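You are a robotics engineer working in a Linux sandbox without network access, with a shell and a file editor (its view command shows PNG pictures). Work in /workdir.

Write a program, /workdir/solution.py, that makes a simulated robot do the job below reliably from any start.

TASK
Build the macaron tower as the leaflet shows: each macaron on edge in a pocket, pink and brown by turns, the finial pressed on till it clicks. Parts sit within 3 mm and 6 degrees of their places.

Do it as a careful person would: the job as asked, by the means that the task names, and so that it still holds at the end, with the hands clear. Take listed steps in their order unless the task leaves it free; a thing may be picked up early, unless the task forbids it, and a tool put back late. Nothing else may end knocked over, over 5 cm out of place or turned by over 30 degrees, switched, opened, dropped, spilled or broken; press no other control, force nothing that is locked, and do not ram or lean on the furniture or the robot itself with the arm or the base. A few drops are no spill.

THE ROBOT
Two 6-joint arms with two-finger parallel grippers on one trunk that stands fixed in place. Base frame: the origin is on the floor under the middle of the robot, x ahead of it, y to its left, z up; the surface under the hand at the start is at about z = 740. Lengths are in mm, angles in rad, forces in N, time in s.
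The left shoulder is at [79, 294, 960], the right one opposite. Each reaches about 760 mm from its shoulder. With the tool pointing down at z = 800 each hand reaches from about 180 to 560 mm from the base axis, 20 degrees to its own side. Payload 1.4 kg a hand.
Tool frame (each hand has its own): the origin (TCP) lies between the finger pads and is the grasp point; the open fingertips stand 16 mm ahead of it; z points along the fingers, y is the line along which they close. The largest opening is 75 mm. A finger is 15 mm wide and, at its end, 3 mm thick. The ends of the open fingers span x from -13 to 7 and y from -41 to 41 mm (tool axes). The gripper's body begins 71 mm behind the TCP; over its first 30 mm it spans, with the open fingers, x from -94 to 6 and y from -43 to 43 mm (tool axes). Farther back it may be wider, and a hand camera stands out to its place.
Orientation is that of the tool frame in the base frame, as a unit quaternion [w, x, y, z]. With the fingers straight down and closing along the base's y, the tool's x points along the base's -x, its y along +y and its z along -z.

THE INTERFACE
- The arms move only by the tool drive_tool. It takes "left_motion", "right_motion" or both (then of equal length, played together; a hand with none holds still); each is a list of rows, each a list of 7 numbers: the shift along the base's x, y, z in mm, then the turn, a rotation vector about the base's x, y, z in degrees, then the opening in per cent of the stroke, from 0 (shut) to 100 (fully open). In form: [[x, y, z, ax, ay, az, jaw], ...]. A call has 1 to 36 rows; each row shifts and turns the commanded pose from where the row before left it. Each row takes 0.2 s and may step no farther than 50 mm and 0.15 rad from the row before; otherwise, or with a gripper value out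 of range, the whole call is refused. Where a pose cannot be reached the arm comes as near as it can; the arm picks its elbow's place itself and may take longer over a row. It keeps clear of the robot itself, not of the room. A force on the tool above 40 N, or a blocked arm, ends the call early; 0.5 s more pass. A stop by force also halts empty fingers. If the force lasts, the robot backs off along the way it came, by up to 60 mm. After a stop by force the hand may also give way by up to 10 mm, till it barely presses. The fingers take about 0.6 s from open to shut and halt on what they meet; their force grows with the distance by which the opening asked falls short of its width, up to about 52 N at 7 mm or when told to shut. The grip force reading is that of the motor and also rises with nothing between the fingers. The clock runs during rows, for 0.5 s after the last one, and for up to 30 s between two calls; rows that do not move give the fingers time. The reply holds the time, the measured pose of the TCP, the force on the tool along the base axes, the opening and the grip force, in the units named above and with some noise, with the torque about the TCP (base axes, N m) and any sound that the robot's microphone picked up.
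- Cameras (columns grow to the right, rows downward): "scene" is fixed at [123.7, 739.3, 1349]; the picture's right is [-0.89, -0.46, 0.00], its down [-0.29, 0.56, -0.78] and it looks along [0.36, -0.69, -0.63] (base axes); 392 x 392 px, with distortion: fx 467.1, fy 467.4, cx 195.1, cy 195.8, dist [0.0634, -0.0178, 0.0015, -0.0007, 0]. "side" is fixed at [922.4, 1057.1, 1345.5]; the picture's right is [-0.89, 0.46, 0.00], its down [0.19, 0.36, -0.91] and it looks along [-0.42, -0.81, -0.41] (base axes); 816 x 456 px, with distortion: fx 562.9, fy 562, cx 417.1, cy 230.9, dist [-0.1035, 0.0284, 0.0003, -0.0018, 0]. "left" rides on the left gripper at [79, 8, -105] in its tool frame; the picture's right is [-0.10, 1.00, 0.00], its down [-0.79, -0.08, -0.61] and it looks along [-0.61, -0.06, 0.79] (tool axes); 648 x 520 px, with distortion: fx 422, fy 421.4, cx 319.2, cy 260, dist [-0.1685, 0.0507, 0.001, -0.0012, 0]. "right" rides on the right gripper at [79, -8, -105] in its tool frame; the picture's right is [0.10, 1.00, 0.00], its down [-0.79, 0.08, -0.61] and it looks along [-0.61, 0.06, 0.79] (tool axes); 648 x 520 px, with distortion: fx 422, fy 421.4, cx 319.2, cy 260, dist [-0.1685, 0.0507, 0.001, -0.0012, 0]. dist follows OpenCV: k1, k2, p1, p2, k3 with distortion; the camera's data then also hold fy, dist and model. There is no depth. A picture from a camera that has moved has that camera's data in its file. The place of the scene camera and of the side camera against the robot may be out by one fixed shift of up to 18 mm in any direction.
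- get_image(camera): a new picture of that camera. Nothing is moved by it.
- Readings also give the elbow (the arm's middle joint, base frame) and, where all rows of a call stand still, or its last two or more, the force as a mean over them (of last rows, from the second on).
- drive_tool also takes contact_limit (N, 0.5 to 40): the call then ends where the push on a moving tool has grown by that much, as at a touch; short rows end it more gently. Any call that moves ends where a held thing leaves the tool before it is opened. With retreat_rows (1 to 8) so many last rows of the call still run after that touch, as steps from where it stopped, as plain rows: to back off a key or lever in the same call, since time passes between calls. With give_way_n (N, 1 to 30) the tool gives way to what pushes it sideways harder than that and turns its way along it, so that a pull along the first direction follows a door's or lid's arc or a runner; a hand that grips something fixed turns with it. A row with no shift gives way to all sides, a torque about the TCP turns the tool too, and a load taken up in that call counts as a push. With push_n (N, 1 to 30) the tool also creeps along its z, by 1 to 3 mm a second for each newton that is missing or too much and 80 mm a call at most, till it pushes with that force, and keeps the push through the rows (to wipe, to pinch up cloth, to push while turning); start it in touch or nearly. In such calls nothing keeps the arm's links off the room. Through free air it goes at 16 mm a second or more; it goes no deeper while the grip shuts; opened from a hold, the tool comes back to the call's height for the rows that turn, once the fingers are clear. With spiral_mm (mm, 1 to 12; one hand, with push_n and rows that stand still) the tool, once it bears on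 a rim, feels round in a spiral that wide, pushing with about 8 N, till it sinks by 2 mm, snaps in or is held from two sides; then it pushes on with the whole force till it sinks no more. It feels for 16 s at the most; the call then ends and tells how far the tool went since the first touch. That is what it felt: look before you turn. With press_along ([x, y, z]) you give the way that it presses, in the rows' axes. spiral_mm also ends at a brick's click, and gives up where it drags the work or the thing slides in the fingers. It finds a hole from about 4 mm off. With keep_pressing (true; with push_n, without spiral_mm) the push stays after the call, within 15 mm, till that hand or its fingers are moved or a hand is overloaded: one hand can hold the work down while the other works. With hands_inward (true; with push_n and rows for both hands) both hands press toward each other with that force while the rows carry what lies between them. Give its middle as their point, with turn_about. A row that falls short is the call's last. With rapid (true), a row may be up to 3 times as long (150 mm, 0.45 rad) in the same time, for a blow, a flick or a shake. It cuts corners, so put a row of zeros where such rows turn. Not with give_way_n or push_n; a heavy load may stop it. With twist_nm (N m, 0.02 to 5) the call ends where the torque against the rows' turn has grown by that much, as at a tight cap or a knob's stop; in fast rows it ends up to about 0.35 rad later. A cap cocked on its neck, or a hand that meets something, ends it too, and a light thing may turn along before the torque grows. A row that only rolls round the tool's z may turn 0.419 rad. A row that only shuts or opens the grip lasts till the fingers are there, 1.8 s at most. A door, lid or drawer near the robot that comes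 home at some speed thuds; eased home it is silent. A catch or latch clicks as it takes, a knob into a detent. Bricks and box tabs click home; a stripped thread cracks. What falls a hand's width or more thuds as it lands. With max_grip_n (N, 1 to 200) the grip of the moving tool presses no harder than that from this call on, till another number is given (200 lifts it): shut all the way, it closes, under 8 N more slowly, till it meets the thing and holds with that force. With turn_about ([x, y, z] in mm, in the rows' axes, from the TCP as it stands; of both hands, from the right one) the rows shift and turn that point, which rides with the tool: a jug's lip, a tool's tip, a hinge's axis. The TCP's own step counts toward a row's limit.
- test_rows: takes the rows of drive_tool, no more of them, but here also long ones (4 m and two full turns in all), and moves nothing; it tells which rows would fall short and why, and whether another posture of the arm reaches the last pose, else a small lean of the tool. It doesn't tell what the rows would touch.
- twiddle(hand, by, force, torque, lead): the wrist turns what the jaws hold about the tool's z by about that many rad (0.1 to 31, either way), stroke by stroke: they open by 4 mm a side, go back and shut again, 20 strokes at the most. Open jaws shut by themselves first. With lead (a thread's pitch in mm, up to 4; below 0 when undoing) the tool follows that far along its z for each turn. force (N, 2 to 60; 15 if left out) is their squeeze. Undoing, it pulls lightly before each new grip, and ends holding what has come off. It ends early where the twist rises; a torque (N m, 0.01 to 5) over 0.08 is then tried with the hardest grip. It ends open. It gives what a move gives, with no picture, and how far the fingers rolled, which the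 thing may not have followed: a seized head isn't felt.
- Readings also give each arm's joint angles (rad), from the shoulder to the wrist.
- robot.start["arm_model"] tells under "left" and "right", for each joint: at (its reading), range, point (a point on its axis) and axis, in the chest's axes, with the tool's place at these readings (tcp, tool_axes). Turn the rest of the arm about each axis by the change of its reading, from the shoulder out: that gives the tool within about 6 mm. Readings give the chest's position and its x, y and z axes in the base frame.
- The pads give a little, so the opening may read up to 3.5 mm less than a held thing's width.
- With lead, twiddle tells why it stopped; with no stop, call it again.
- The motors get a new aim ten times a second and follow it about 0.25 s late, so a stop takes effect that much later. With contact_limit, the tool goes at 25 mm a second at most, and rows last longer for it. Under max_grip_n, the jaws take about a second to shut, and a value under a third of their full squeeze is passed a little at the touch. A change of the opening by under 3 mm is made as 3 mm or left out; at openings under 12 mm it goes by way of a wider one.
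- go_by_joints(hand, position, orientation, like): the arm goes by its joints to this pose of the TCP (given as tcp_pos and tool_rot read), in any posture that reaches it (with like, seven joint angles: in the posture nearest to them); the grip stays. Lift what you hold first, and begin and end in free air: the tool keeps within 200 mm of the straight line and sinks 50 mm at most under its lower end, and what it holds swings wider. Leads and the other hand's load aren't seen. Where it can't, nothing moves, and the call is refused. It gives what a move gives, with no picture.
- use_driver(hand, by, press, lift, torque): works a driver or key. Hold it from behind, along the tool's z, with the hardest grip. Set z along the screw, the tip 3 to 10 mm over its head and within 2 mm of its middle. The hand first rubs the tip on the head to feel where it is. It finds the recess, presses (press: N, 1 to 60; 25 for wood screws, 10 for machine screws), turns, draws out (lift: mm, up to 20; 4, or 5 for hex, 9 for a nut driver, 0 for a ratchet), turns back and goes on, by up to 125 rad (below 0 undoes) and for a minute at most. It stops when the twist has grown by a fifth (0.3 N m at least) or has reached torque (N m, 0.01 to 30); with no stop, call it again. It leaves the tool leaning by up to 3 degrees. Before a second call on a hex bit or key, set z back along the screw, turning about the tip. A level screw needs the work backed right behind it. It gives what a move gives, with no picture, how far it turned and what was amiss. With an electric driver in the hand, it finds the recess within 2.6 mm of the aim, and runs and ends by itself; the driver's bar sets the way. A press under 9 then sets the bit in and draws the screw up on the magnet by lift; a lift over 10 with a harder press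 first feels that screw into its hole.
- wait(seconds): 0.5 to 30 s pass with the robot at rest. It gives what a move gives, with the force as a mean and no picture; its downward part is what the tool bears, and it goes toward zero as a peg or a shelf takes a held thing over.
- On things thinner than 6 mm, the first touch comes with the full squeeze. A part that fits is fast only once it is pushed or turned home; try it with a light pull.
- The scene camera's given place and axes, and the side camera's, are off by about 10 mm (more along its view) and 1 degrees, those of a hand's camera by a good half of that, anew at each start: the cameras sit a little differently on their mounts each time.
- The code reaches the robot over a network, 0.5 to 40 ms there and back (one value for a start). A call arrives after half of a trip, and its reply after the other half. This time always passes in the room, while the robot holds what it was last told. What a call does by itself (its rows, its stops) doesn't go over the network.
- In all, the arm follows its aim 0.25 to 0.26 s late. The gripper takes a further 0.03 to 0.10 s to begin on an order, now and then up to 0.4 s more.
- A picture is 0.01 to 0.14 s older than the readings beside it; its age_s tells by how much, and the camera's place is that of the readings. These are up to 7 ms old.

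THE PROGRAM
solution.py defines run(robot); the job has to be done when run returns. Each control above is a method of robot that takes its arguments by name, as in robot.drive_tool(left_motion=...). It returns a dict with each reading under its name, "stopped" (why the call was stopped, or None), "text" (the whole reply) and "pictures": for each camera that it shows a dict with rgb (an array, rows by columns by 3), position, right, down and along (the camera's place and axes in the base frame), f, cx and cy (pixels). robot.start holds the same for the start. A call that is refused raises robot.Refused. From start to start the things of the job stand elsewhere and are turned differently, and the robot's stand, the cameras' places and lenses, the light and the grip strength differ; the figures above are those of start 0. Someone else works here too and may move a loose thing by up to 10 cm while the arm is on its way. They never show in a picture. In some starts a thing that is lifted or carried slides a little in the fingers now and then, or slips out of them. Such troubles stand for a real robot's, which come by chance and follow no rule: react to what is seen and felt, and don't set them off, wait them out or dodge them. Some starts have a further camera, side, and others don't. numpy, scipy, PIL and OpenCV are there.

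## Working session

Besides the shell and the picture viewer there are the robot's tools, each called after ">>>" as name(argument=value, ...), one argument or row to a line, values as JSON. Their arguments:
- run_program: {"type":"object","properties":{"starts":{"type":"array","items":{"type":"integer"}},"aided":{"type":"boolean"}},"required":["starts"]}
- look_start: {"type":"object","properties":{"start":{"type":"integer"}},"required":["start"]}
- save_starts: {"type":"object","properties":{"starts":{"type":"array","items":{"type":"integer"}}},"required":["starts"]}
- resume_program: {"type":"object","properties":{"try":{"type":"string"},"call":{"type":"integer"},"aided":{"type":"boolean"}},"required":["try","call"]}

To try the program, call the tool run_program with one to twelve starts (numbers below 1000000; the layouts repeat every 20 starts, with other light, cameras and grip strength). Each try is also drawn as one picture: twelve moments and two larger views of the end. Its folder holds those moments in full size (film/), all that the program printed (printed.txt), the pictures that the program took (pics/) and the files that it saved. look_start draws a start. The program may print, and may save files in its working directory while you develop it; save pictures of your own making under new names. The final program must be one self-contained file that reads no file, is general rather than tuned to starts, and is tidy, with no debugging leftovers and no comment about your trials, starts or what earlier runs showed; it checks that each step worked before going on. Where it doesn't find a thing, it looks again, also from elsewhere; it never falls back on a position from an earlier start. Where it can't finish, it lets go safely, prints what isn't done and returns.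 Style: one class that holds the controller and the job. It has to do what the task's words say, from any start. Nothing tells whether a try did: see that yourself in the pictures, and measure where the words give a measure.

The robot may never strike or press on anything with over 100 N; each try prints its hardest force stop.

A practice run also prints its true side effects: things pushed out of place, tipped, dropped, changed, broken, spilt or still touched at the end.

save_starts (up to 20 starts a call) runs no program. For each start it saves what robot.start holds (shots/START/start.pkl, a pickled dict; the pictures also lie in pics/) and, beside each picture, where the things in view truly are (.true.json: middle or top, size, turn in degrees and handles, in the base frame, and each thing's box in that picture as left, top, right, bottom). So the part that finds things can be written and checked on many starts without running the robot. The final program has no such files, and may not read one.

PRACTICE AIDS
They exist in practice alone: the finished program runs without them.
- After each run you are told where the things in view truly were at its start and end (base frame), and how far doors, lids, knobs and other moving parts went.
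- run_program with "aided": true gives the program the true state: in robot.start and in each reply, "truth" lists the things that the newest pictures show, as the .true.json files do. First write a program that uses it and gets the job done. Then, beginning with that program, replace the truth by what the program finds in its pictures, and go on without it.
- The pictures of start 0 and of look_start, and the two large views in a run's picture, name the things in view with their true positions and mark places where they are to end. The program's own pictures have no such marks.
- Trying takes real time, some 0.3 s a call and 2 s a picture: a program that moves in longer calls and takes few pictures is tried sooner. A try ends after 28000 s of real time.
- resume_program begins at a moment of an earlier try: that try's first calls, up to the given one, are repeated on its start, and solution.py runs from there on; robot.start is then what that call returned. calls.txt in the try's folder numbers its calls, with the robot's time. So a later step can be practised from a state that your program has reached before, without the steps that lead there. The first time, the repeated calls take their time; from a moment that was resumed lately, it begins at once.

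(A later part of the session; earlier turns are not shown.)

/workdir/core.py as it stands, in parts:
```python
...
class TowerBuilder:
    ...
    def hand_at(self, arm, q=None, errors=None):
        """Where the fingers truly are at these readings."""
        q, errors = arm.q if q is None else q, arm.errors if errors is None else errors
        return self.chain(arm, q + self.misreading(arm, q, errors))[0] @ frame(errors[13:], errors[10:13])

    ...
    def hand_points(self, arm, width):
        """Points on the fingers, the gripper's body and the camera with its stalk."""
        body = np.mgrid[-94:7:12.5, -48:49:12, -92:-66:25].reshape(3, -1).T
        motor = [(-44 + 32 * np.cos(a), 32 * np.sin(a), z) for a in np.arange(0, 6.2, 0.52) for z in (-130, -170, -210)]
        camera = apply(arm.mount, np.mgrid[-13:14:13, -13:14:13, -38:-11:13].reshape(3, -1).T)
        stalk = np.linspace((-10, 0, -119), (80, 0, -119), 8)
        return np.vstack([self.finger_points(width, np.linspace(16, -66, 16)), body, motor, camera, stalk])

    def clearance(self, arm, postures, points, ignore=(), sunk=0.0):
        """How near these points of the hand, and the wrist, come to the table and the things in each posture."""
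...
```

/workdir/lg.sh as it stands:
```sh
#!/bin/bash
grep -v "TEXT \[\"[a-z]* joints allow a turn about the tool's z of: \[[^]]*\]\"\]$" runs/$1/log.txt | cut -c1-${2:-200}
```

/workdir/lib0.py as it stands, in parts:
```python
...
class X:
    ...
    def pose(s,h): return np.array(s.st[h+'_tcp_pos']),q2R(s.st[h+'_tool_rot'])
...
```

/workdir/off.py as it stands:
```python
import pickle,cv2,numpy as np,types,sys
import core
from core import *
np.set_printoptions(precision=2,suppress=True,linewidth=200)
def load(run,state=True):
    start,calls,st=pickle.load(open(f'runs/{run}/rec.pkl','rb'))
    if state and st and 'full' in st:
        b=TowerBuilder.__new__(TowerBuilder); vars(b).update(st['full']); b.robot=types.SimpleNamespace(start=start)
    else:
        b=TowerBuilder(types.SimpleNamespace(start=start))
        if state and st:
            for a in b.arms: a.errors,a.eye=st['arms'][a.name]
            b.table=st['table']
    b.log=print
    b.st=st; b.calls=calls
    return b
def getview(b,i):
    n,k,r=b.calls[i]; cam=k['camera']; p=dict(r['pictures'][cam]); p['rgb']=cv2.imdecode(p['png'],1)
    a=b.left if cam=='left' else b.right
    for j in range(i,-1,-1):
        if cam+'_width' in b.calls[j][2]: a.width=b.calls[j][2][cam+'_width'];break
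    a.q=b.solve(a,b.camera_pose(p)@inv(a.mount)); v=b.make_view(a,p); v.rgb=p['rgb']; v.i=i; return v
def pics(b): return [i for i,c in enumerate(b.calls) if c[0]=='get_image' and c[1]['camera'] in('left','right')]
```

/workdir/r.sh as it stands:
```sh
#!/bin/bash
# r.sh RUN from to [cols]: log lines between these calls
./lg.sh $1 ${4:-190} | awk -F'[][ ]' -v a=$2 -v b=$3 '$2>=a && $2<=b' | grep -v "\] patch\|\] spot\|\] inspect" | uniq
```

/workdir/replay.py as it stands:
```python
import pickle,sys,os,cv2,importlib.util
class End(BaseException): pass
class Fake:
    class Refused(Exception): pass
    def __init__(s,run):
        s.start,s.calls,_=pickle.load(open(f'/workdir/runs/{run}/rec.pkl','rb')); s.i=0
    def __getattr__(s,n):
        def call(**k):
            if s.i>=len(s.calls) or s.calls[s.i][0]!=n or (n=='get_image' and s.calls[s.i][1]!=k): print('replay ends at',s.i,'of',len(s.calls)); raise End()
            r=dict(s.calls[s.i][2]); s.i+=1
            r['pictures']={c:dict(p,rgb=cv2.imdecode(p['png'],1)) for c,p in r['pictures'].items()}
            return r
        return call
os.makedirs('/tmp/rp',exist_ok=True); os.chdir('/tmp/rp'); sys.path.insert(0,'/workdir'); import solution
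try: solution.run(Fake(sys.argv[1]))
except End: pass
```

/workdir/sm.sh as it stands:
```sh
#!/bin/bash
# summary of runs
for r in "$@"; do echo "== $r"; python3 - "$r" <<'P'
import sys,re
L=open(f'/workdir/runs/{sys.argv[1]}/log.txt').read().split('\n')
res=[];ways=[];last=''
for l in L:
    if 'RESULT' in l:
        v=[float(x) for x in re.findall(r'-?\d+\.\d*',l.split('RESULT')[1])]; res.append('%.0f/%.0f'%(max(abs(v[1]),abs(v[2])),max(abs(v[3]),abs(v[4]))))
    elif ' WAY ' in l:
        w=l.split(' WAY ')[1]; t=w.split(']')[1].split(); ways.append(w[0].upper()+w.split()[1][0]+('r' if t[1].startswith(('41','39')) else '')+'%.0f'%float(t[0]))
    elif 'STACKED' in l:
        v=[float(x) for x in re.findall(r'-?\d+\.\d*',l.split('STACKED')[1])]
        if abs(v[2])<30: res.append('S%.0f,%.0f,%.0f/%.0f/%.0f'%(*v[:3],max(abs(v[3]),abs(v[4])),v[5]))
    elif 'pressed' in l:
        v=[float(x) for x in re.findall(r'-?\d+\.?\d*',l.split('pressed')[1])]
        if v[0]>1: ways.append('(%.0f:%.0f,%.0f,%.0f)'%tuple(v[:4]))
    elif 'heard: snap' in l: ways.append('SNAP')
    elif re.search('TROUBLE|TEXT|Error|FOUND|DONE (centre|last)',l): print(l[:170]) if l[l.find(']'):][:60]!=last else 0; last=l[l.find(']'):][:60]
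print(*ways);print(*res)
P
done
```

```bash
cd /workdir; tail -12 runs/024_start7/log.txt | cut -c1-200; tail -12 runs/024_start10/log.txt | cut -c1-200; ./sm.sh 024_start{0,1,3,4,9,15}
```

```text
    for view in itertools.chain(self.sweep(self.left, aside), self.sweep(self.right, aside)):
                ~~~~~~~~~~~~~~~^^^^^^^^^^^^^^^^^^^^^^^^^^^^^^^^^^^^^^^^^^^^^^^^^^^^^^^^^^^^^
  File "solution.py", line 912, in sweep
    self.park(self.other(arm))
    ~~~~~~~~~^^^^^^^^^^^^^^^^^
  File "solution.py", line 381, in park
    self.travel(arm, self.hand_at(arm, self.PARKED), rest=0)
    ~~~~~~~~~~~^^^^^^^^^^^^^^^^^^^^^^^^^^^^^^^^^^^^^^^^^^^^^
  File "solution.py", line 368, in travel
    raise RuntimeError(f"the {arm.name} arm has no free way")
RuntimeError: the right arm has no free way

    for view in itertools.chain(self.sweep(self.left, aside), self.sweep(self.right, aside)):
                ~~~~~~~~~~~~~~~^^^^^^^^^^^^^^^^^^^^^^^^^^^^^^^^^^^^^^^^^^^^^^^^^^^^^^^^^^^^^
  File "solution.py", line 912, in sweep
    self.park(self.other(arm))
    ~~~~~~~~~^^^^^^^^^^^^^^^^^
  File "solution.py", line 381, in park
    self.travel(arm, self.hand_at(arm, self.PARKED), rest=0)
    ~~~~~~~~~~~^^^^^^^^^^^^^^^^^^^^^^^^^^^^^^^^^^^^^^^^^^^^^
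  File "solution.py", line 368, in travel
    raise RuntimeError(f"the {arm.name} arm has no free way")
RuntimeError: the right arm has no free way

== 024_start0
[49 p22 106s] FOUND 18 [array([474.73,  48.29, 766.99]), array([590.22, 377.07, 744.99]), array([ 577.79, -188.03,  744.99]), array([ 383.2 , -339.79,  751.56])] 740.99
[60 p24 140s] DONE centre [385.29  36.39 766.63]
[246 p61 431s] TEXT ['the left tool went since the first touch: [2.4, 1.9, -11.8]', 'stopped in row 4 (left hand): it sank and bears again, or is held from two sides; the
[252 p63 440s] TROUBLE the green macaron isn't where it was
[395 p91 682s] TEXT ['the right tool went since the first touch: [2.7, -2.1, 0.2]']
[396 p91 683s] TROUBLE the small tier doesn't go onto the peg
[542 p117 941s] TROUBLE the finial didn't click
[598 p123 1057s] TEXT ['the right tool went since the first touch: [4.4, 3.8, -0.2]']
[600 p123 1060s] TROUBLE the finial didn't click
[627 p126 1121s] TEXT ['the right tool went since the first touch: [5.3, 0.5, -0.1]']
[629 p126 1124s] TROUBLE the finial didn't click
[655 p129 1176s] TEXT ['the right tool went since the first touch: [6.3, 0.0, -0.3]']
[657 p129 1179s] TROUBLE the finial didn't click
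[675 p131 1208s] TROUBLE the small tier isn't where it was
[751 p156 1510s] TEXT ['the right tool went since the first touch: [3.1, -0.1, -5.7]', 'stopped in row 4 (right hand): it sank and bears again, or is held from two sides;
[752 p156 1511s] TROUBLE the finial doesn't go onto the peg
[788 p162 1571s] DONE last [390.86  40.83 773.69]
Ll0 Lb0 Lp0 Lb0 Lp0 Lb0 Lb0 Lp0 Lp0 Lm3 (7:-0,1,9) (10:1,3,-2) Lg1 Lg2 Lg2 Rg2 Rg1 Rg0 Rg0 Rs4 (7:-2,3,12) (10:4,-2,12) Rs5 (7:-0,-1,1) Ry3 Ry2 Ry1 Rf2 Rf11 Rf4 (7:2,0,6) (30:10,-2,1) Rf7 (7:3,-1,4) (30:8,-4,-1) Rf6 (7:-0,3,7) (10:5,7,5) (30:2,14,2) Rf6 (7:3,-2,6) (10:10,-1,4) (30:15,-6,0) Rf8 (7:5,1,9) (10:11,1,7) (30:17,-1,2) Rf5 Rf8 (7:-1,10,20) (10:2,12,17) Rf6 (7:-2,-1,5) SNAP (30:-4,-3,-0)
2/0 2/1 1/2 1/0 2/3 0/2 1/1 1/0 2/2 1/1 1/1 1/2 0/1 0/1 1/0 2/2 S-3,2,-0/1/-0 1/1 1/1 2/0 2/0 2/0 2/0 2/4 2/1 1/0 3/1 2/0 2/1 S1,-1,-0/0/0 1/0 2/0 0/0 1/1 1/1 2/1 3/1 2/1
== 024_start1
[52 p24 118s] TROUBLE not all tiers were found
[101 p46 226s] FOUND 18 [array([ 449.75, -109.34,  766.82]), array([620.8 , 152.38, 744.82]), array([ 727.67, -435.67,  744.82]), array([ 575.24, -302.79,  747.16])] 740.
[113 p48 266s] DONE centre [413.12 -76.43 768.53]
[291 p83 536s] TEXT ['stopped in row 9 (left hand): the held thing left the tool; the commanded pose is now the measured one']
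[291 p83 536s] TROUBLE the left arm was stopped: stopped in row 9 (left hand): the held thing left the tool; the commanded pose is now the measured one
[600 p143 1058s] DONE last [414.43 -77.87 769.92]
Rl0 Rb2 Lb2 Rp2 Rp4 Lb2 Lp1 Lp0 Lb0 Lm8 Lm5 (7:0,1,3) Rg1 Rg0 Rg0 Rg0 Rg1 Rg1 Rs23 Rs2 (7:-0,-1,1) Ryr8 Ry0 Ry1 Rf2 Rf12 Rf2 (7:2,-0,4) SNAP (30:6,-5,-2)
3/1 1/0 1/0 1/0 1/3 2/0 2/0 2/1 1/0 1/1 3/1 2/1 2/1 2/1 2/2 2/1 S0,-0,2/0/0 1/0 2/0 2/0 1/0 2/1 2/0 1/2 2/4 3/1 1/2 3/1 1/5 S-0,-0,-0/1/-0 1/0 2/0 2/1 1/2 3/1 1/1 1/0 3/1
== 024_start3
[49 p22 106s] FOUND 18 [array([447.24,  96.93, 768.03]), array([539.2 , 340.46, 746.03]), array([ 627.74, -238.87,  746.03]), array([ 461.27, -294.52,  753.51])] 742.03
[60 p24 137s] DONE centre [423.45  87.36 770.09]
[533 p119 912s] TEXT ['the left tool went since the first touch: [0.8, -3.3, -10.3]', 'stopped in row 4 (left hand): it sank and bears again, or is held from two sides; t
[535 p119 915s] TROUBLE the finial didn't click
[571 p125 975s] DONE last [425.47  90.05 772.32]
Ll0 Lb1 Lp1 Lp1 Lb0 Lb0 Lb0 Lp0 Lp0 Lm0 (7:0,-0,2) Lg1 Lg2 Lg2 Rg3 Rg2 Rg2 Rs10 (7:1,1,2) Ry7 Ryr6 Ry5 Rfr5 Rf15 Lf13 Lf2 (7:-1,-4,16) (10:-0,-7,6) (30:-4,-14,2) Lf2 (7:0,1,5) SNAP (30:4,7,-2)
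2/3 2/1 2/0 2/1 1/1 1/0 1/1 1/1 2/4 2/1 3/3 1/1 2/1 1/1 1/1 1/1 S-1,0,3/0/-0 2/1 3/0 1/1 1/1 1/0 2/0 1/3 2/2 0/0 1/1 3/0 S-1,-1,0/0/1 1/4 1/1 1/1 0/2 2/1 1/1 0/0
== 024_start4
[49 p22 104s] FOUND 18 [array([573.75, -44.25, 766.93]), array([611.79, 218.99, 744.93]), array([ 605.84, -267.46,  744.93]), array([ 567.36, -386.54,  756.75])] 740.93
[61 p24 149s] DONE centre [410.77 -67.38 767.43]
[189 p49 350s] TROUBLE the brown macaron isn't where it was
[470 p106 817s] TROUBLE no hand can bring a finial to its place
[527 p117 990s] TEXT ['the right tool went since the first touch: [5.6, 2.3, -0.6]']
[528 p117 992s] TROUBLE the finial doesn't go onto the peg
[556 p120 1038s] TROUBLE the finial didn't click
[583 p123 1101s] TEXT ['the right tool went since the first touch: [1.0, 6.5, 0.5]']
[584 p123 1102s] TROUBLE the finial doesn't go onto the peg
[610 p126 1152s] TEXT ['the right tool went since the first touch: [3.9, 2.3, 0.4]']
[611 p126 1153s] TROUBLE the finial doesn't go onto the peg
[644 p131 1198s] DONE last [414.32 -66.31 768.81]
Rl6 Lb4 Lb3 Rp1 Lp2 Lp1 Lb0 Lbr4 Lb0 Lp0 Lm6 (7:-0,1,0) Rg1 Rg0 Rg0 Rg0 Rg0 Rg1 Rs4 (7:1,-1,2) Ry1 Ry0 Ry1 Rfr7 Rf13 Rf2 (7:0,6,16) (10:6,7,14) Rf2 (7:3,-1,5) (30:4,-4,-1) Rf3 (7:0,-1,15) (10:1,6,14) Rf3 (7:-1,-0,16) (10:3,1,15) Rf3 (7:1,0,5) SNAP (30:-3,-2,-1)
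1/0 2/0 3/1 0/1 3/1 3/0 3/2 2/0 1/2 2/2 1/1 3/1 3/2 3/2 1/1 3/1 S-0,3,1/0/0 2/0 2/1 2/2 2/1 2/2 2/1 2/1 3/0 2/0 2/3 2/2 2/2 S1,2,2/0/0 2/1 1/1 1/1 2/1 1/0 2/2 2/1 0/0 1/3
== 024_start9
[49 p22 106s] FOUND 18 [array([427.28,   6.21, 767.37]), array([609.17, 277.71, 745.37]), array([ 588.91, -189.09,  745.37]), array([ 581.28, -307.34,  755.86])] 741.37
[61 p24 147s] DONE centre [413.47 -12.27 769.5 ]
[245 p60 431s] TEXT ['the left tool went since the first touch: [3.7, 2.5, -11.6]', 'stopped in row 4 (left hand): it sank and bears again, or is held from two sides; the
[496 p110 833s] TEXT ['the right tool went since the first touch: [6.0, -3.0, 0.0]']
[497 p110 834s] TROUBLE the finial doesn't go onto the peg
[534 p116 907s] DONE last [416.83 -13.42 771.43]
Rl0 Lbr7 Lp3 Lp2 Lb1 Lb1 Lb0 Lp0 Lp0 Lm4 (7:-2,-0,12) (10:2,3,1) Rg2 Rg2 Rg1 Rg0 Rg0 Rg0 Rs4 (7:0,-1,2) Ry2 Ry1 Ry0 Rf12 Rf3 (7:3,-1,16) (10:9,-5,15) Rf3 (7:1,4,5) SNAP (30:-2,5,-2)
1/2 1/1 1/2 3/1 3/1 2/0 1/1 1/0 2/3 3/2 4/1 1/1 1/0 1/0 0/1 1/1 S1,0,1/0/-1 2/2 1/2 1/0 2/0 2/1 2/1 1/2 1/3 0/0 3/0 2/0 2/1 S1,-1,1/0/0 3/1 0/0 2/1 3/3 1/3 2/1
== 024_start15
[49 p22 107s] FOUND 18 [array([454.81,  69.9 , 767.12]), array([549.89, 299.17, 745.12]), array([ 564.15, -148.16,  745.12]), array([ 543.15, -277.32,  757.75])] 741.12
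[60 p24 138s] DONE centre [370.45  47.75 768.22]
[388 p90 636s] TEXT ['the right tool went since the first touch: [5.7, 0.5, 0.5]']
[389 p90 637s] TROUBLE the small tier doesn't go onto the peg
[508 p112 849s] TEXT ['stopped in row 7 (right hand): the held thing left the tool; the commanded pose is now the measured one']
[508 p112 849s] TROUBLE the right arm was stopped: stopped in row 7 (right hand): the held thing left the tool; the commanded pose is now the measured one
[576 p126 995s] DONE last [372.26  50.52 769.55]
Ll0 Lp0 Lb0 Lp0 Lb0 Lb0 Lb0 Lp0 Lp0 Lm0 (7:0,1,2) Lg1 Rg2 Rg1 Rg1 Rg1 Rg1 Rs3 (7:-2,4,13) (10:7,2,12) Rs4 (7:-0,-1,1) Ry2 Ry2 Ry1 Rf2 Rf11 Rf3 Lf13 Lf1 (7:-0,-0,5) SNAP (30:-4,-0,-1)
1/1 2/1 0/0 1/1 2/2 1/1 0/0 2/1 2/1 0/1 2/1 0/2 1/1 1/4 2/1 2/1 S-0,0,1/1/-0 1/0 2/0 2/0 1/1 2/1 1/0 2/2 1/0 0/0 2/1 1/0 2/1 S0,-1,-0/1/-0 2/1 3/0 3/1 1/1 2/2 4/2 3/0 1/2 2/0 2/0 2/0
```

View /workdir/runs/024_start0/film.png

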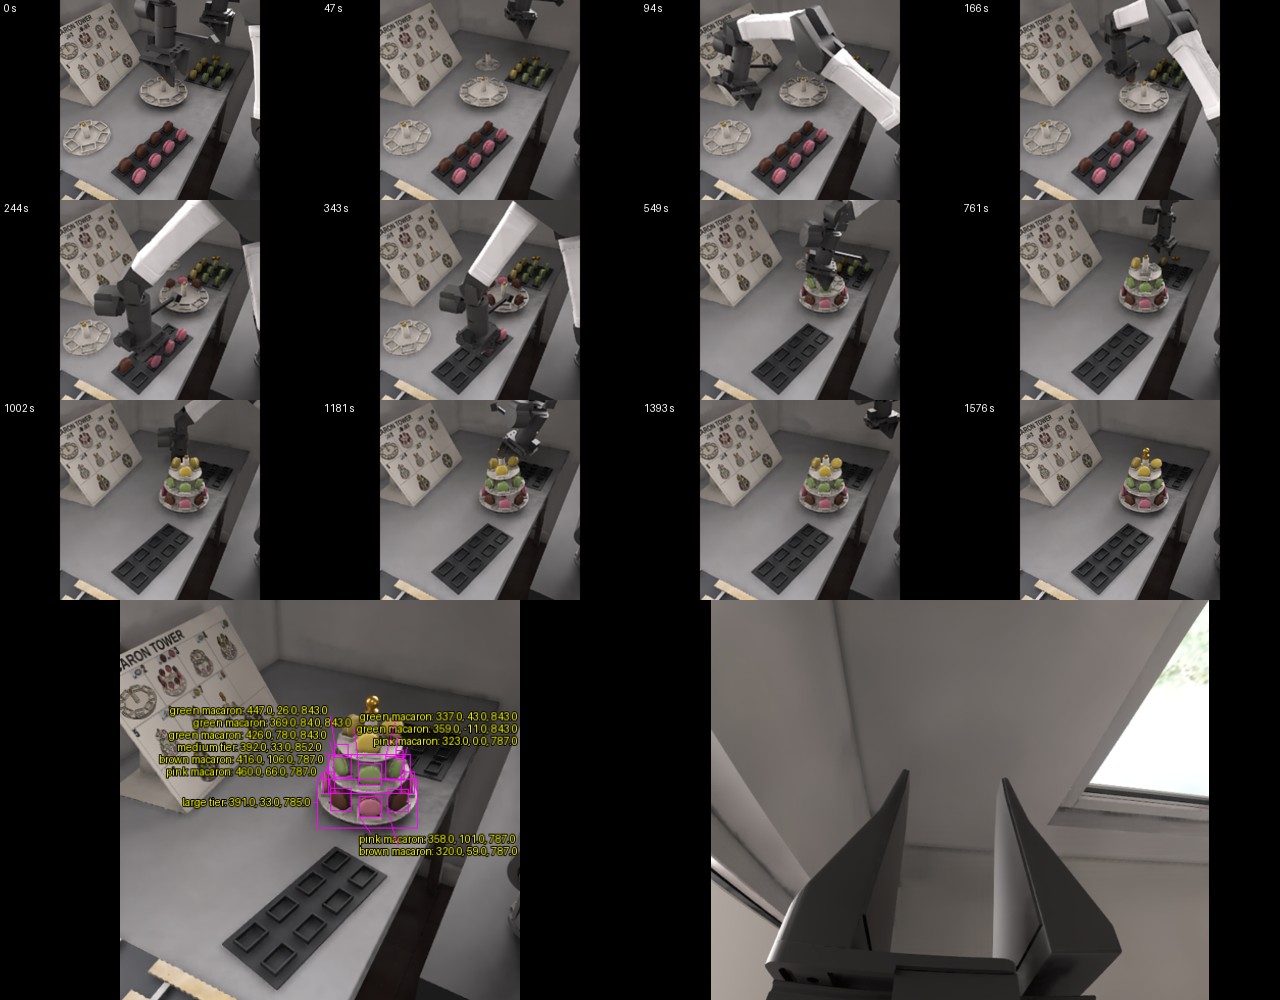

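```bash
cd /workdir && ./lg.sh 024_start7 170 | head -30; ./lg.sh 024_start10 170 | grep -v "^ " | head -40
```

```text
[26 p12 53s] cal [1.78 1.83 1.82 2.29 2.1  0.9  2.05 1.27 1.98]
[29 p13 62s] right small tier 57 1.00 [-79.2  -45.21   2.97   0.     0.02  -0.01]
[31 p14 65s] right small tier 54 0.97 [ 3.91  2.8   2.62 -0.03 -0.01 -2.09]
[34 p15 74s] right large tier 142 0.94 [-0.87 -0.67  6.8  -0.02  0.01 -1.57]
[36 p16 79s] right large tier 140 0.99 [-1.91 -1.07  8.    0.01  0.02 -0.79]
[38 p17 83s] right small tier 64 1.00 [ 2.6   3.25  0.42 -0.   -0.01  0.01]
[38 p17 83s] TROUBLE the right arm has no free way
[38 p17 83s] TROUBLE the right arm has no free way
[38 p17 83s] TROUBLE the right arm has no free way
[38 p17 83s] TROUBLE the right arm has no free way
[38 p17 83s] TROUBLE the right arm has no free way
[38 p17 83s] TROUBLE the right arm has no free way
[38 p17 83s] TROUBLE the right arm has no free way
[38 p17 83s] TROUBLE the right arm has no free way
[38 p17 83s] TROUBLE the right arm has no free way
[38 p17 83s] TROUBLE the right arm has no free way
[38 p17 83s] Traceback (most recent call last):
  File "solution.py", line 1469, in run
    b.insist(*step[1:])
    ~~~~~~~~^^^^^^^^^^^
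  File "solution.py", line 1384, in insist
    if step(*arguments):
       ~~~~^^^^^^^^^^^^
  File "solution.py", line 925, in survey
    for view in itertools.chain(self.sweep(self.left, aside), self.sweep(self.right, aside)):
                ~~~~~~~~~~~~~~~^^^^^^^^^^^^^^^^^^^^^^^^^^^^^^^^^^^^^^^^^^^^^^^^^^^^^^^^^^^^^
  File "solution.py", line 912, in sweep
    self.park(self.other(arm))
    ~~~~~~~~~^^^^^^^^^^^^^^^^^
  File "solution.py", line 381, in park
[26 p12 58s] cal [3.09 1.81 1.42 2.53 1.44 2.19 0.6  1.77 1.1  2.43 1.51 2.7  1.59 1.25]
[27 p12 62s] TROUBLE the right arm has no free way
[45 p20 111s] cal [1.94 4.38 1.97 1.15 2.63 1.53 1.27 1.92 0.99 1.72 0.96]
[48 p21 119s] right small tier 66 1.00 [-3.12  0.07  0.7  -0.02  0.01  0.01]
[50 p22 121s] right small tier 66 1.00 [-3.51  0.22  0.01 -0.    0.03  2.1 ]
[52 p23 124s] right large tier 148 0.98 [-1.87 -2.01  1.53 -0.    0.02  2.36]
[54 p24 130s] right large tier 153 1.00 [ 0.32 -5.71  1.03 -0.02 -0.   -0.79]
[56 p25 133s] right small tier 53 1.00 [-2.92 -0.16 -1.14 -0.03 -0.01 -2.08]
[56 p25 133s] TROUBLE the right arm has no free way
[56 p25 133s] TROUBLE the right arm has no free way
[56 p25 133s] TROUBLE the right arm has no free way
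[56 p25 133s] TROUBLE the right arm has no free way
[56 p25 133s] TROUBLE the right arm has no free way
[56 p25 133s] TROUBLE the right arm has no free way
[56 p25 133s] TROUBLE the right arm has no free way
[56 p25 133s] TROUBLE the right arm has no free way
[56 p25 133s] TROUBLE the right arm has no free way
[56 p25 133s] Traceback (most recent call last):
RuntimeError: the right arm has no free way
```

```bash
cd /workdir && cat > t40.py <<'E'
from off import *
for r in ['024_start7','024_start10']:
    b=load(r); a=b.right
    print(r,a.q,[ (t.name,t.pose[:3,3]) for t in b.tiers],[(x.name,x.pose[:3,3]+1e6*np.array([1,0,0] if x.name=='leaflet' else [0,1,0])*(-1 if x.name=='leaflet' else 1)) for x in b.room])
    pts=b.hand_points(a,a.width)
    for q in (a.q,b.PARKED):
        print(b.hand_at(a,q)[:3,3],[(t.name,round(float(b.clearance(a,[q],pts,[o for o in b.things if o is not t])[0]),1)) for t in b.things])
E
python3 t40.py
```

```text
024_start7 [-0.04  1.05  0.76  1.28  1.88  1.3 ] [('large tier', array([453.78,  11.75, 765.56])), ('medium tier', array([533.25, 310.71, 743.56])), ('small tier', array([ 576.53, -393.86,  746.53]))] [('wall', array([   0.  , -448.65,  739.56])), ('leaflet', array([730.87,   0.  , 739.56]))]
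[ 564.23 -329.96  848.31] [('large tier', 91.5), ('medium tier', 91.5), ('small tier', 91.5), ('crossbar', 91.5), ('shoulder', 91.5), ('shoulder', 91.5), ('wall', 27.0), ('leaflet', 91.5)]
[ 376.39 -300.23 1446.6 ] [('large tier', 563.4), ('medium tier', 563.4), ('small tier', 563.4), ('crossbar', 510.6), ('shoulder', 563.4), ('shoulder', 563.4), ('wall', 84.8), ('leaflet', 563.4)]
024_start10 [0.03 1.05 0.78 1.17 1.74 0.91] [('large tier', array([472.36, -97.72, 766.56])), ('medium tier', array([542.86, 193.87, 744.56])), ('small tier', array([ 577.95, -300.16,  744.56]))] [('wall', array([   0.  , -410.  ,  740.56])), ('leaflet', array([653.08,   0.  , 740.56]))]
[ 565.63 -275.11  838.89] [('large tier', 81.0), ('medium tier', 81.0), ('small tier', 28.1), ('crossbar', 81.0), ('shoulder', 81.0), ('shoulder', 81.0), ('wall', 29.6), ('leaflet', 81.0)]
[ 386.37 -298.01 1437.96] [('large tier', 552.8), ('medium tier', 552.8), ('small tier', 552.8), ('crossbar', 505.2), ('shoulder', 552.8), ('shoulder', 552.8), ('wall', 49.4), ('leaflet', 552.8)]
```

```bash
cd /workdir && cat > t40.py <<'E'
from off import *
for r in ['024_start7','024_start10']:
    b=load(r); arm=b.right; self=b
    pts=b.hand_points(arm,arm.width); begin=arm.q; end=b.PARKED
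    at = np.linspace(0, 1, 25)[:, None]
    across, arch = np.clip(1.4 * at - 0.2, 0, 1), np.minimum(1, 4 * np.minimum(at, 1 - at))
    for lift,draw,swing in [(0,0,0),(0,0.4,0.25),(0.28,0.4,0.25),(0,0.4,0.5),(0.1,0.7,0.25)]:
        path = begin + (end - begin) * (across if lift else at) + arch * [arm.side * swing, -lift - draw, draw, 0.6 * lift, 0, 0]
        print(lift,draw,swing)
        for t in b.room: print('  ',t.name,b.clearance(arm,path,pts,[o for o in b.things if o is not t]).round().astype(int))
E
python3 t40.py
```

```text
0 0 0
   wall [ 27  27  13  -4 -12 -18 -17 -15  -6   3  14  25  47  54  56  58  60  63  65  68  71  74  78  81  85]
   leaflet [ 92 113 135 158 181 205 229 254 280 306 332 359 386 414 431 444 458 471 484 497 511 524 538 551 563]
0 0.4 0.25
   wall [ 27   5 -16 -44 -45 -45 -51 -49 -47 -44 -40 -36 -32 -28 -23 -18 -13  -7   0  14  28  42  57  71  85]
   leaflet [ 92 128 163 196 228 257 284 304 324 344 365 386 407 429 438 446 453 460 467 481 496 512 529 546 563]
0.28 0.4 0.25
   wall [ 27   4 -17 -45 -45 -43 -37 -29 -26 -21 -16 -10  -3   3  11  19  28  39  50  57  66  70  72  77  85]
   leaflet [ 92 128 163 196 240 290 334 356 379 402 426 449 471 475 478 482 485 489 493 512 532 548 557 562 563]
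0 0.4 0.5
   wall [  27  -18  -41  -66  -94 -117 -135 -132 -129 -125 -120 -115 -108 -101  -94  -86  -77  -68  -57  -36  -13   11   36   61   85]
   leaflet [ 92 128 163 196 228 257 284 304 324 344 365 386 407 429 438 446 453 460 467 481 496 512 529 546 563]
0.1 0.7 0.25
   wall [ 27   5 -16 -30 -45 -44 -42 -35 -30 -25 -12  -7  -1   4  10  17  25  34  45  53  63  69  72  77  85]
   leaflet [ 92 125 157 185 222 261 291 310 330 350 371 392 413 424 426 428 430 433 436 466 496 522 540 554 563]
0 0 0
   wall [ 30  29  27   5 -13 -16 -17 -18 -12   0   9  17  25  36  41  41  42  42  43  44  44  45  47  48  49]
   leaflet [ 81  97 106 111 116 128 140 154 169 186 328 356 383 401 416 430 444 458 472 486 500 514 528 541 553]
0 0.4 0.25
   wall [ 30   8 -15 -38 -45 -52 -65 -63 -62 -60 -58 -56 -54 -50 -47 -43 -39 -34 -28 -16  -2  11  24  37  49]
   leaflet [ 81 113 143 186 217 247 274 294 315 336 358 379 401 413 421 429 438 446 454 469 485 501 518 535 553]
0.28 0.4 0.25
   wall [ 30   8 -14 -28 -45 -45 -51 -49 -46 -42 -39 -35 -30 -24 -18 -11  -3   6  15  22  29  32  35  41  49]
   leaflet [ 81 116 152 184 228 279 323 346 370 395 419 444 453 458 464 469 474 479 484 503 523 538 547 552 553]
0 0.4 0.5
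   wall [  30  -16  -39  -77 -110 -138 -160 -158 -154 -150 -146 -141 -136 -130 -123 -116 -108  -99  -90  -68  -45  -21    3   27   49]
   leaflet [ 81 113 147 186 217 247 274 294 315 336 358 379 401 413 421 429 438 446 454 469 485 501 518 535 553]
0.1 0.7 0.25
   wall [ 30   8 -14 -27 -45 -45 -45 -44 -45 -40 -35 -32 -28 -24 -18 -12  -6   2  10  18  26  31  35  41  49]
   leaflet [ 81 114 145 172 208 248 278 298 319 340 362 384 402 406 410 413 417 422 426 456 485 511 529 543 553]
```

```bash
cd /workdir && ./r.sh 024_start0 470 790 200 | cut -c1-210
```

```text
[470 p103 796s] took yellow macaron [-0.03  0.62 -0.51 -0.03  0.2   0.  ] 21.30 4.90
[472 p104 799s] refit small tier 80 0.99 [1.74 3.82 1.03 0.33 0.17 0.54]
[472 p104 799s] held yellow macaron 42 0.95 [-1.4   0.1   0.94  0.05 -1.13  0.66] 21.30
[476 p105 803s] refit small tier 68 0.99 [ 0.83 -1.6   0.23  0.22  0.5  -0.24]
[476 p105 803s] held yellow macaron 42 0.95 [ 0.11  0.07 -0.12 -0.59  0.44 -0.53] 21.30
[483 p106 810s] refit small tier 68 0.98 [-0.55  0.57  0.2   0.2  -0.43  0.26]
[483 p106 810s] refit yellow macaron 97 1.00 [-0.45  1.37 -1.3  -0.25 -1.11 -0.64]
[483 p106 810s] RESULT [ 0.2  -0.46 -0.38] [ 0.42 -0.17]
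[486 p107 817s] refit small tier 67 0.97 [ 2.06 -2.77 -0.73 -0.13 -0.15 -0.46]
[486 p107 817s] RESULT [0.39 0.96 0.27] [-0.02  0.57]
[486 p107 817s] RESULT [ 0.95 -0.54 -0.14] [-0.85 -0.29]
[488 p108 822s] refit small tier 70 0.99 [-3.37  0.22 -1.08 -0.49 -0.06  0.46]
[488 p108 822s] RESULT [-0.85  1.83  0.24] [0.67 0.37]
[488 p108 822s] DONE small [390.22  36.97 771.52]
[488 p108 822s] WAY right finial [ 383.2  -339.79  751.56] 1.72 23.00 [-0.11  0.55  2.06  0.39  1.53 -0.37] [0.27 1.07 1.06 0.91 1.61 0.03] False False
[490 p109 856s] refit finial 95 0.98 [-4.63 -2.27  6.2  -0.5   1.49 -2.08]
[495 p109 863s] took finial [ 0.03 -1.62 -1.33  0.01 -0.14 -0.17] 22.70 10.60
[497 p110 867s] held finial 51 1.00 [ 1.13 -0.39 -0.71 -0.09  2.94 -0.98] 22.70
[505 p111 876s] refit finial 92 1.00 [ 2.08  1.1   2.97 -0.21  0.81 -0.  ]
[505 p111 876s] WAY right finial [ 513.17 -168.34  757.29] 10.83 23.00 [ 0.28  0.66  2.11 -0.39  1.61  0.03] [-0.06  1.09  1.36  0.78  0.81  1.53] False False
[507 p112 885s] refit finial 79 0.98 [-8.53 -2.26 -5.48 -0.18  0.62 -0.34]
[512 p112 891s] took finial [ 2.22  0.49  1.93  0.05 -0.32 -0.  ] 23.00 11.30
[514 p113 898s] held finial 31 1.00 [-1.96 -0.23 -1.07 -0.11  1.56 -0.42] 23.00
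[522 p114 906s] refit finial 53 1.00 [ 0.23  1.46  0.21 -2.08 -0.36  0.09]
[522 p114 906s] WAY right finial [ 510.99 -166.56  762.28] 4.25 23.00 [0.1  1.04 1.22 0.94 1.35 1.5 ] [ 0.95  0.61  1.21  1.23  1.84 -1.99] False False
[524 p115 910s] refit finial 58 0.85 [0.44 2.92 0.36 1.34 0.44 0.33]
[529 p115 917s] took finial [ 0.    0.87 -1.01  0.08 -0.01  0.33] 23.20 11.80
[533 p116 931s] refit small tier 73 1.00 [-0.17  1.8   0.85  0.04  0.56  1.09]
[533 p116 931s] held finial 32 0.91 [-0.37 -0.11 -1.95  0.2  -0.26 -0.17] 23.00
[536 p117 934s] refit small tier 70 1.00 [ 1.44 -1.6   0.58  0.66  0.42 -1.21]
[536 p117 934s] held finial 31 0.89 [-0.32 -0.1   0.35  0.08  0.32 -0.56] 23.00
[540 p117 938s] pressed 7 [ 2.13  0.11  5.55 -0.07 -1.06  0.02] [2.5, 4.8, 8.7] 23.00
[541 p117 940s] pressed 30 [ 9.53 -1.59  0.72  0.09 -4.87 -0.29] [-5.2, 1.4, 23.6] 23.00
[542 p117 941s] pressed 1 [ 7.17  0.98  4.76  0.43 -2.82 -0.25] [-5.1, -7.1, 2.7] 23.00
[542 p117 941s] TROUBLE the finial didn't click
[551 p117 963s] WAY right finial [ 510.9  -164.85  764.84] 7.01 23.00 [ 0.5   1.03  1.27  0.88  1.99 -1.48] [ 0.99  0.64  1.19  1.22  1.96 -1.82] False False
[554 p118 975s] refit finial 54 0.92 [-0.31  3.15 -1.86  0.58  0.46 -0.24]
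[559 p118 982s] took finial [ 1.57  0.26 -1.46 -0.39 -0.5   0.16] 23.00 9.70
[562 p119 987s] refit small tier 61 0.94 [-1.92  1.48 -0.25  0.17 -1.38  0.38]
[562 p119 987s] held finial 30 0.91 [ 0.63 -0.19  0.05 -0.12  3.46 -0.26] 22.40
[565 p120 990s] refit small tier 65 0.94 [ 0.73 -0.2  -0.07 -0.09  0.05 -1.02]
[565 p120 990s] held finial 30 0.91 [ 0.11  0.03 -0.15  0.14  0.04  0.08] 22.40
[569 p120 994s] pressed 7 [ 2.55 -0.93  3.6  -0.31 -0.78  0.43] [1.2, 3.8, 6.9] 22.40
[570 p120 995s] pressed 30 [ 8.42 -3.57 -0.72 -1.26 -4.75  0.15] [-5.4, -1.1, 23.4] 22.40
[571 p120 997s] pressed 1 [ 6.36 -0.32  3.08 -0.29 -2.54  0.35] [-5.4, -7.5, 2.7] 22.40
[571 p120 997s] TROUBLE the finial didn't click
[579 p120 1009s] WAY right finial [ 512.22 -161.83  764.51] 6.06 23.00 [0.13 0.88 1.51 0.68 1.38 1.94] [0.61 0.64 1.16 1.27 1.33 1.94] False False
[582 p121 1022s] refit finial 60 0.87 [-1.02 -3.7  -0.51  1.98  0.62  1.25]
[587 p121 1029s] took finial [ 1.03  1.03 -0.44  0.35 -0.06 -0.08] 23.20 9.60
[590 p122 1034s] refit small tier 74 1.00 [ 1.36 -0.87 -0.76 -0.27 -0.32  0.23]
[590 p122 1034s] held finial 31 0.91 [-0.24 -0.12 -1.06  0.44 -0.32  0.22] 22.70
[593 p123 1036s] refit small tier 71 1.00 [-1.38  0.8   0.26  0.52  0.24  0.32]
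[593 p123 1036s] held finial 34 1.00 [ 0.42 -0.11 -0.51 -0.16 -0.38 -0.34] 22.70
[597 p123 1040s] pressed 7 [-0.41  3.28  6.6   1.47 -0.21 -0.17] [5.6, 3.5, 5.9] 22.70
[598 p123 1057s] TEXT ['the right tool went since the first touch: [4.4, 3.8, -0.2]']
[598 p123 1057s] pressed 10 [ 5.29  6.93  4.95  1.39  1.48 -0.67] [-4.1, -3.8, 9.0] 22.70
[599 p123 1058s] pressed 30 [ 1.59 14.39  1.8   5.41  2.38  0.53] [-1.6, -5.5, 23.7] 22.70
[600 p123 1060s] pressed 1 [ 7.36 12.91  5.21  3.45  0.8   0.45] [-7.9, -5.9, 3.3] 22.70
[600 p123 1060s] TROUBLE the finial didn't click
[608 p123 1072s] WAY right finial [ 511.12 -166.45  766.38] 6.04 23.00 [ 0.47  0.95  1.38  0.81  1.88 -1.68] [ 0.96  0.65  1.15  1.27  1.85 -1.86] False False
[611 p124 1085s] refit finial 52 0.81 [-0.19  0.83 -3.05  1.99  1.2  -0.59]
[616 p124 1092s] took finial [ 0.55  0.85  0.22  0.05 -0.26  0.12] 23.20 12.50
[619 p125 1097s] refit small tier 71 0.91 [-0.66  0.98  1.2  -0.34 -0.25 -7.43]
[619 p125 1097s] held finial 30 0.86 [ 3.29 -0.32 -1.49 -0.31  2.29 -0.13] 23.00
[622 p126 1100s] refit small tier 72 0.95 [ 0.39  0.59 -0.33 -0.08  0.32  0.13]
[622 p126 1100s] held finial 32 0.91 [ 0.25 -0.1  -0.28 -0.11 -0.46 -0.31] 23.00
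[626 p126 1105s] pressed 7 [ 3.46 -1.53  6.32 -0.78 -0.93 -0.31] [3.8, 5.3, 9.5] 23.00
[627 p126 1121s] TEXT ['the right tool went since the first touch: [5.3, 0.5, -0.1]']
[627 p126 1121s] pressed 10 [ 9.7  -0.98  4.43 -1.66 -1.46 -0.94] [-3.2, 5.4, 16.2] 23.00
[628 p126 1123s] pressed 30 [15.39 -5.92  0.26 -2.76 -4.17 -1.1 ] [-5.4, 1.2, 24.8] 23.00
[629 p126 1124s] pressed 1 [15.19 -0.32  5.42 -1.38 -2.24 -1.01] [-6.6, -8.9, 2.9] 23.00
[629 p126 1124s] TROUBLE the finial didn't click
[637 p126 1136s] WAY right finial [ 513.55 -167.98  767.36] 7.75 23.00 [ 0.5   1.14  1.06  1.07  2.   -1.33] [ 0.99  0.54  1.37  1.07  1.96 -2.  ] False False
[639 p127 1140s] refit finial 52 0.85 [-0.84  6.13 -4.14  1.63  0.27 -0.32]
[644 p127 1148s] took finial [ 0.33  0.44 -0.58  0.16 -0.43 -0.2 ] 23.00 11.20
[647 p128 1153s] refit small tier 55 0.81 [ 0.1  -2.89 -4.69  0.27  0.01  1.47]
[647 p128 1153s] held finial 30 0.91 [-0.46 -0.12 -0.46  0.46  3.05  0.39] 22.70
[650 p129 1155s] refit small tier 55 0.80 [ 0.43 -0.45 -0.35  0.52  0.2  -1.12]
[650 p129 1155s] held finial 29 0.85 [ 0.65 -0.02 -0.8  -0.11 -0.79 -0.1 ] 22.70
[654 p129 1160s] pressed 7 [ 4.68  0.97  8.94  0.24 -1.74 -0.12] [0.9, 3.5, 8.4] 22.70
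[655 p129 1176s] TEXT ['the right tool went since the first touch: [6.3, 0.0, -0.3]']
[655 p129 1176s] pressed 10 [11.4   1.24  7.42 -1.22 -1.89 -1.02] [-3.9, 3.3, 13.1] 22.70
[656 p129 1178s] pressed 30 [17.18 -0.58  2.32 -1.72 -4.76 -1.01] [-8.0, -1.9, 24.7] 22.70
[657 p129 1179s] pressed 1 [15.52  3.17  8.22 -0.64 -2.49 -0.76] [-5.5, -7.1, 2.6] 22.70
[657 p129 1179s] TROUBLE the finial didn't click
[665 p129 1192s] WAY right finial [ 513.23 -162.1   766.45] 5.05 23.00 [ 0.29  0.93  1.32  0.71  1.48 -0.57] [0.78 0.73 0.95 1.22 1.64 0.23] False False
[667 p130 1196s] refit finial 82 0.96 [-2.77  1.33 -2.85  0.4   0.85 -0.32]
[672 p130 1204s] took finial [ 0.28 -0.   -1.45  0.11  0.05 -0.25] 22.70 11.70
[675 p131 1208s] refit small tier 52 0.60 [ 0.83  1.69  4.28 -1.06  0.47  5.43]
[675 p131 1208s] TROUBLE the small tier isn't where it was
[733 p153 1472s] WAY right finial [ 520.53 -155.48  760.29] 7.63 23.00 [0.11 1.01 1.29 0.88 1.33 1.83] [0.59 0.65 1.17 1.26 1.32 1.89] False False
[735 p154 1484s] refit finial 57 0.83 [-6.16 -5.61  3.06  0.26 -2.43  0.35]
[740 p154 1491s] took finial [ 1.54  1.09 -0.2  -0.07 -0.4   0.04] 23.00 8.80
[743 p155 1495s] refit small tier 52 0.71 [ 1.03  0.49  2.69  0.44 -0.17  5.59]
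[743 p155 1495s] held finial 34 0.97 [ 1.87 -0.29 -1.89 -0.61 -1.35 -0.22] 22.70
[746 p156 1498s] refit small tier 58 0.78 [ 0.49  2.58 -4.37 -0.25  0.1   0.73]
[746 p156 1498s] held finial 31 0.89 [-0.11 -0.03  0.13 -0.13  0.29 -0.24] 22.70
[750 p156 1504s] pressed 7 [-1.1  10.37 20.05  3.91  0.73  0.33] [4.9, 1.4, 12.3] 22.70
[751 p156 1510s] TEXT ['the right tool went since the first touch: [3.1, -0.1, -5.7]', 'stopped in row 4 (right hand): it sank and bears again, or is held from two sides; the commanded pose is now the
[751 p156 1510s] pressed 10 [ 2.09 11.88 16.76  3.47  1.36  0.76] [6.6, 3.3, 7.0] 22.70
[752 p156 1511s] pressed 1 [ 1.98 11.48 17.26  3.4   1.27  0.75] [-6.3, -3.0, -2.4] 22.70
[752 p156 1511s] TROUBLE the finial doesn't go onto the peg
[760 p156 1523s] WAY right finial [ 514.22 -160.07  765.27] 6.28 23.00 [ 0.29  0.94  1.32  0.67  1.53 -0.31] [ 0.77  0.74  0.95  1.2   1.55 -0.09] False False
[762 p157 1531s] refit finial 84 0.95 [-2.18 -0.06 -1.52  0.24  0.49 -1.73]
[767 p157 1538s] took finial [ 0.5   0.49 -0.65 -0.24 -0.5   0.25] 23.20 12.40
[770 p158 1543s] refit small tier 77 0.83 [-0.27 -1.62  6.01 -1.2   0.31 -0.75]
[770 p158 1543s] held finial 35 1.00 [ 0.5  -0.31 -0.29 -0.12  0.29  0.31] 23.00
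[773 p159 1545s] refit small tier 83 0.81 [-1.33  1.41  0.36 -0.05 -0.07  0.37]
[773 p159 1545s] held finial 35 1.00 [ 0.6  -0.03 -0.64 -0.06 -1.24  0.24] 23.00
[777 p159 1550s] pressed 7 [-1.65 -1.19  5.39  0.03  0.09 -0.31] [4.7, 5.5, 11.1] 23.00
[778 p159 1551s] TEXT ['heard: snap']
[778 p159 1551s] pressed 30 [-3.86 -2.94 -0.4   0.63 -0.37 -0.35] [-0.8, -2.6, 25.0] 23.00
[779 p159 1552s] pressed 1 [-0.99 -0.54  3.99  0.28  0.09 -0.29] [-4.0, -4.7, 5.0] 23.00
[781 p159 1556s] DONE crown [390.35  40.07 772.64]
[784 p160 1561s] refit small tier 46 0.62 [ 1.21  0.38  1.21  0.36  0.22 -1.66]
[784 p160 1561s] RESULT [-0.67 -2.52 -0.5 ] [0.12 0.55]
[786 p161 1566s] refit small tier 45 0.63 [-1.51 -0.75 -2.05 -0.5  -0.8  -0.22]
[786 p161 1566s] RESULT [-0.67  1.68 -0.82] [0.38 0.58]
[788 p162 1571s] refit small tier 56 0.69 [1.26 0.5  1.87 0.45 0.83 0.33]
[788 p162 1571s] DONE last [390.86  40.83 773.69]
```

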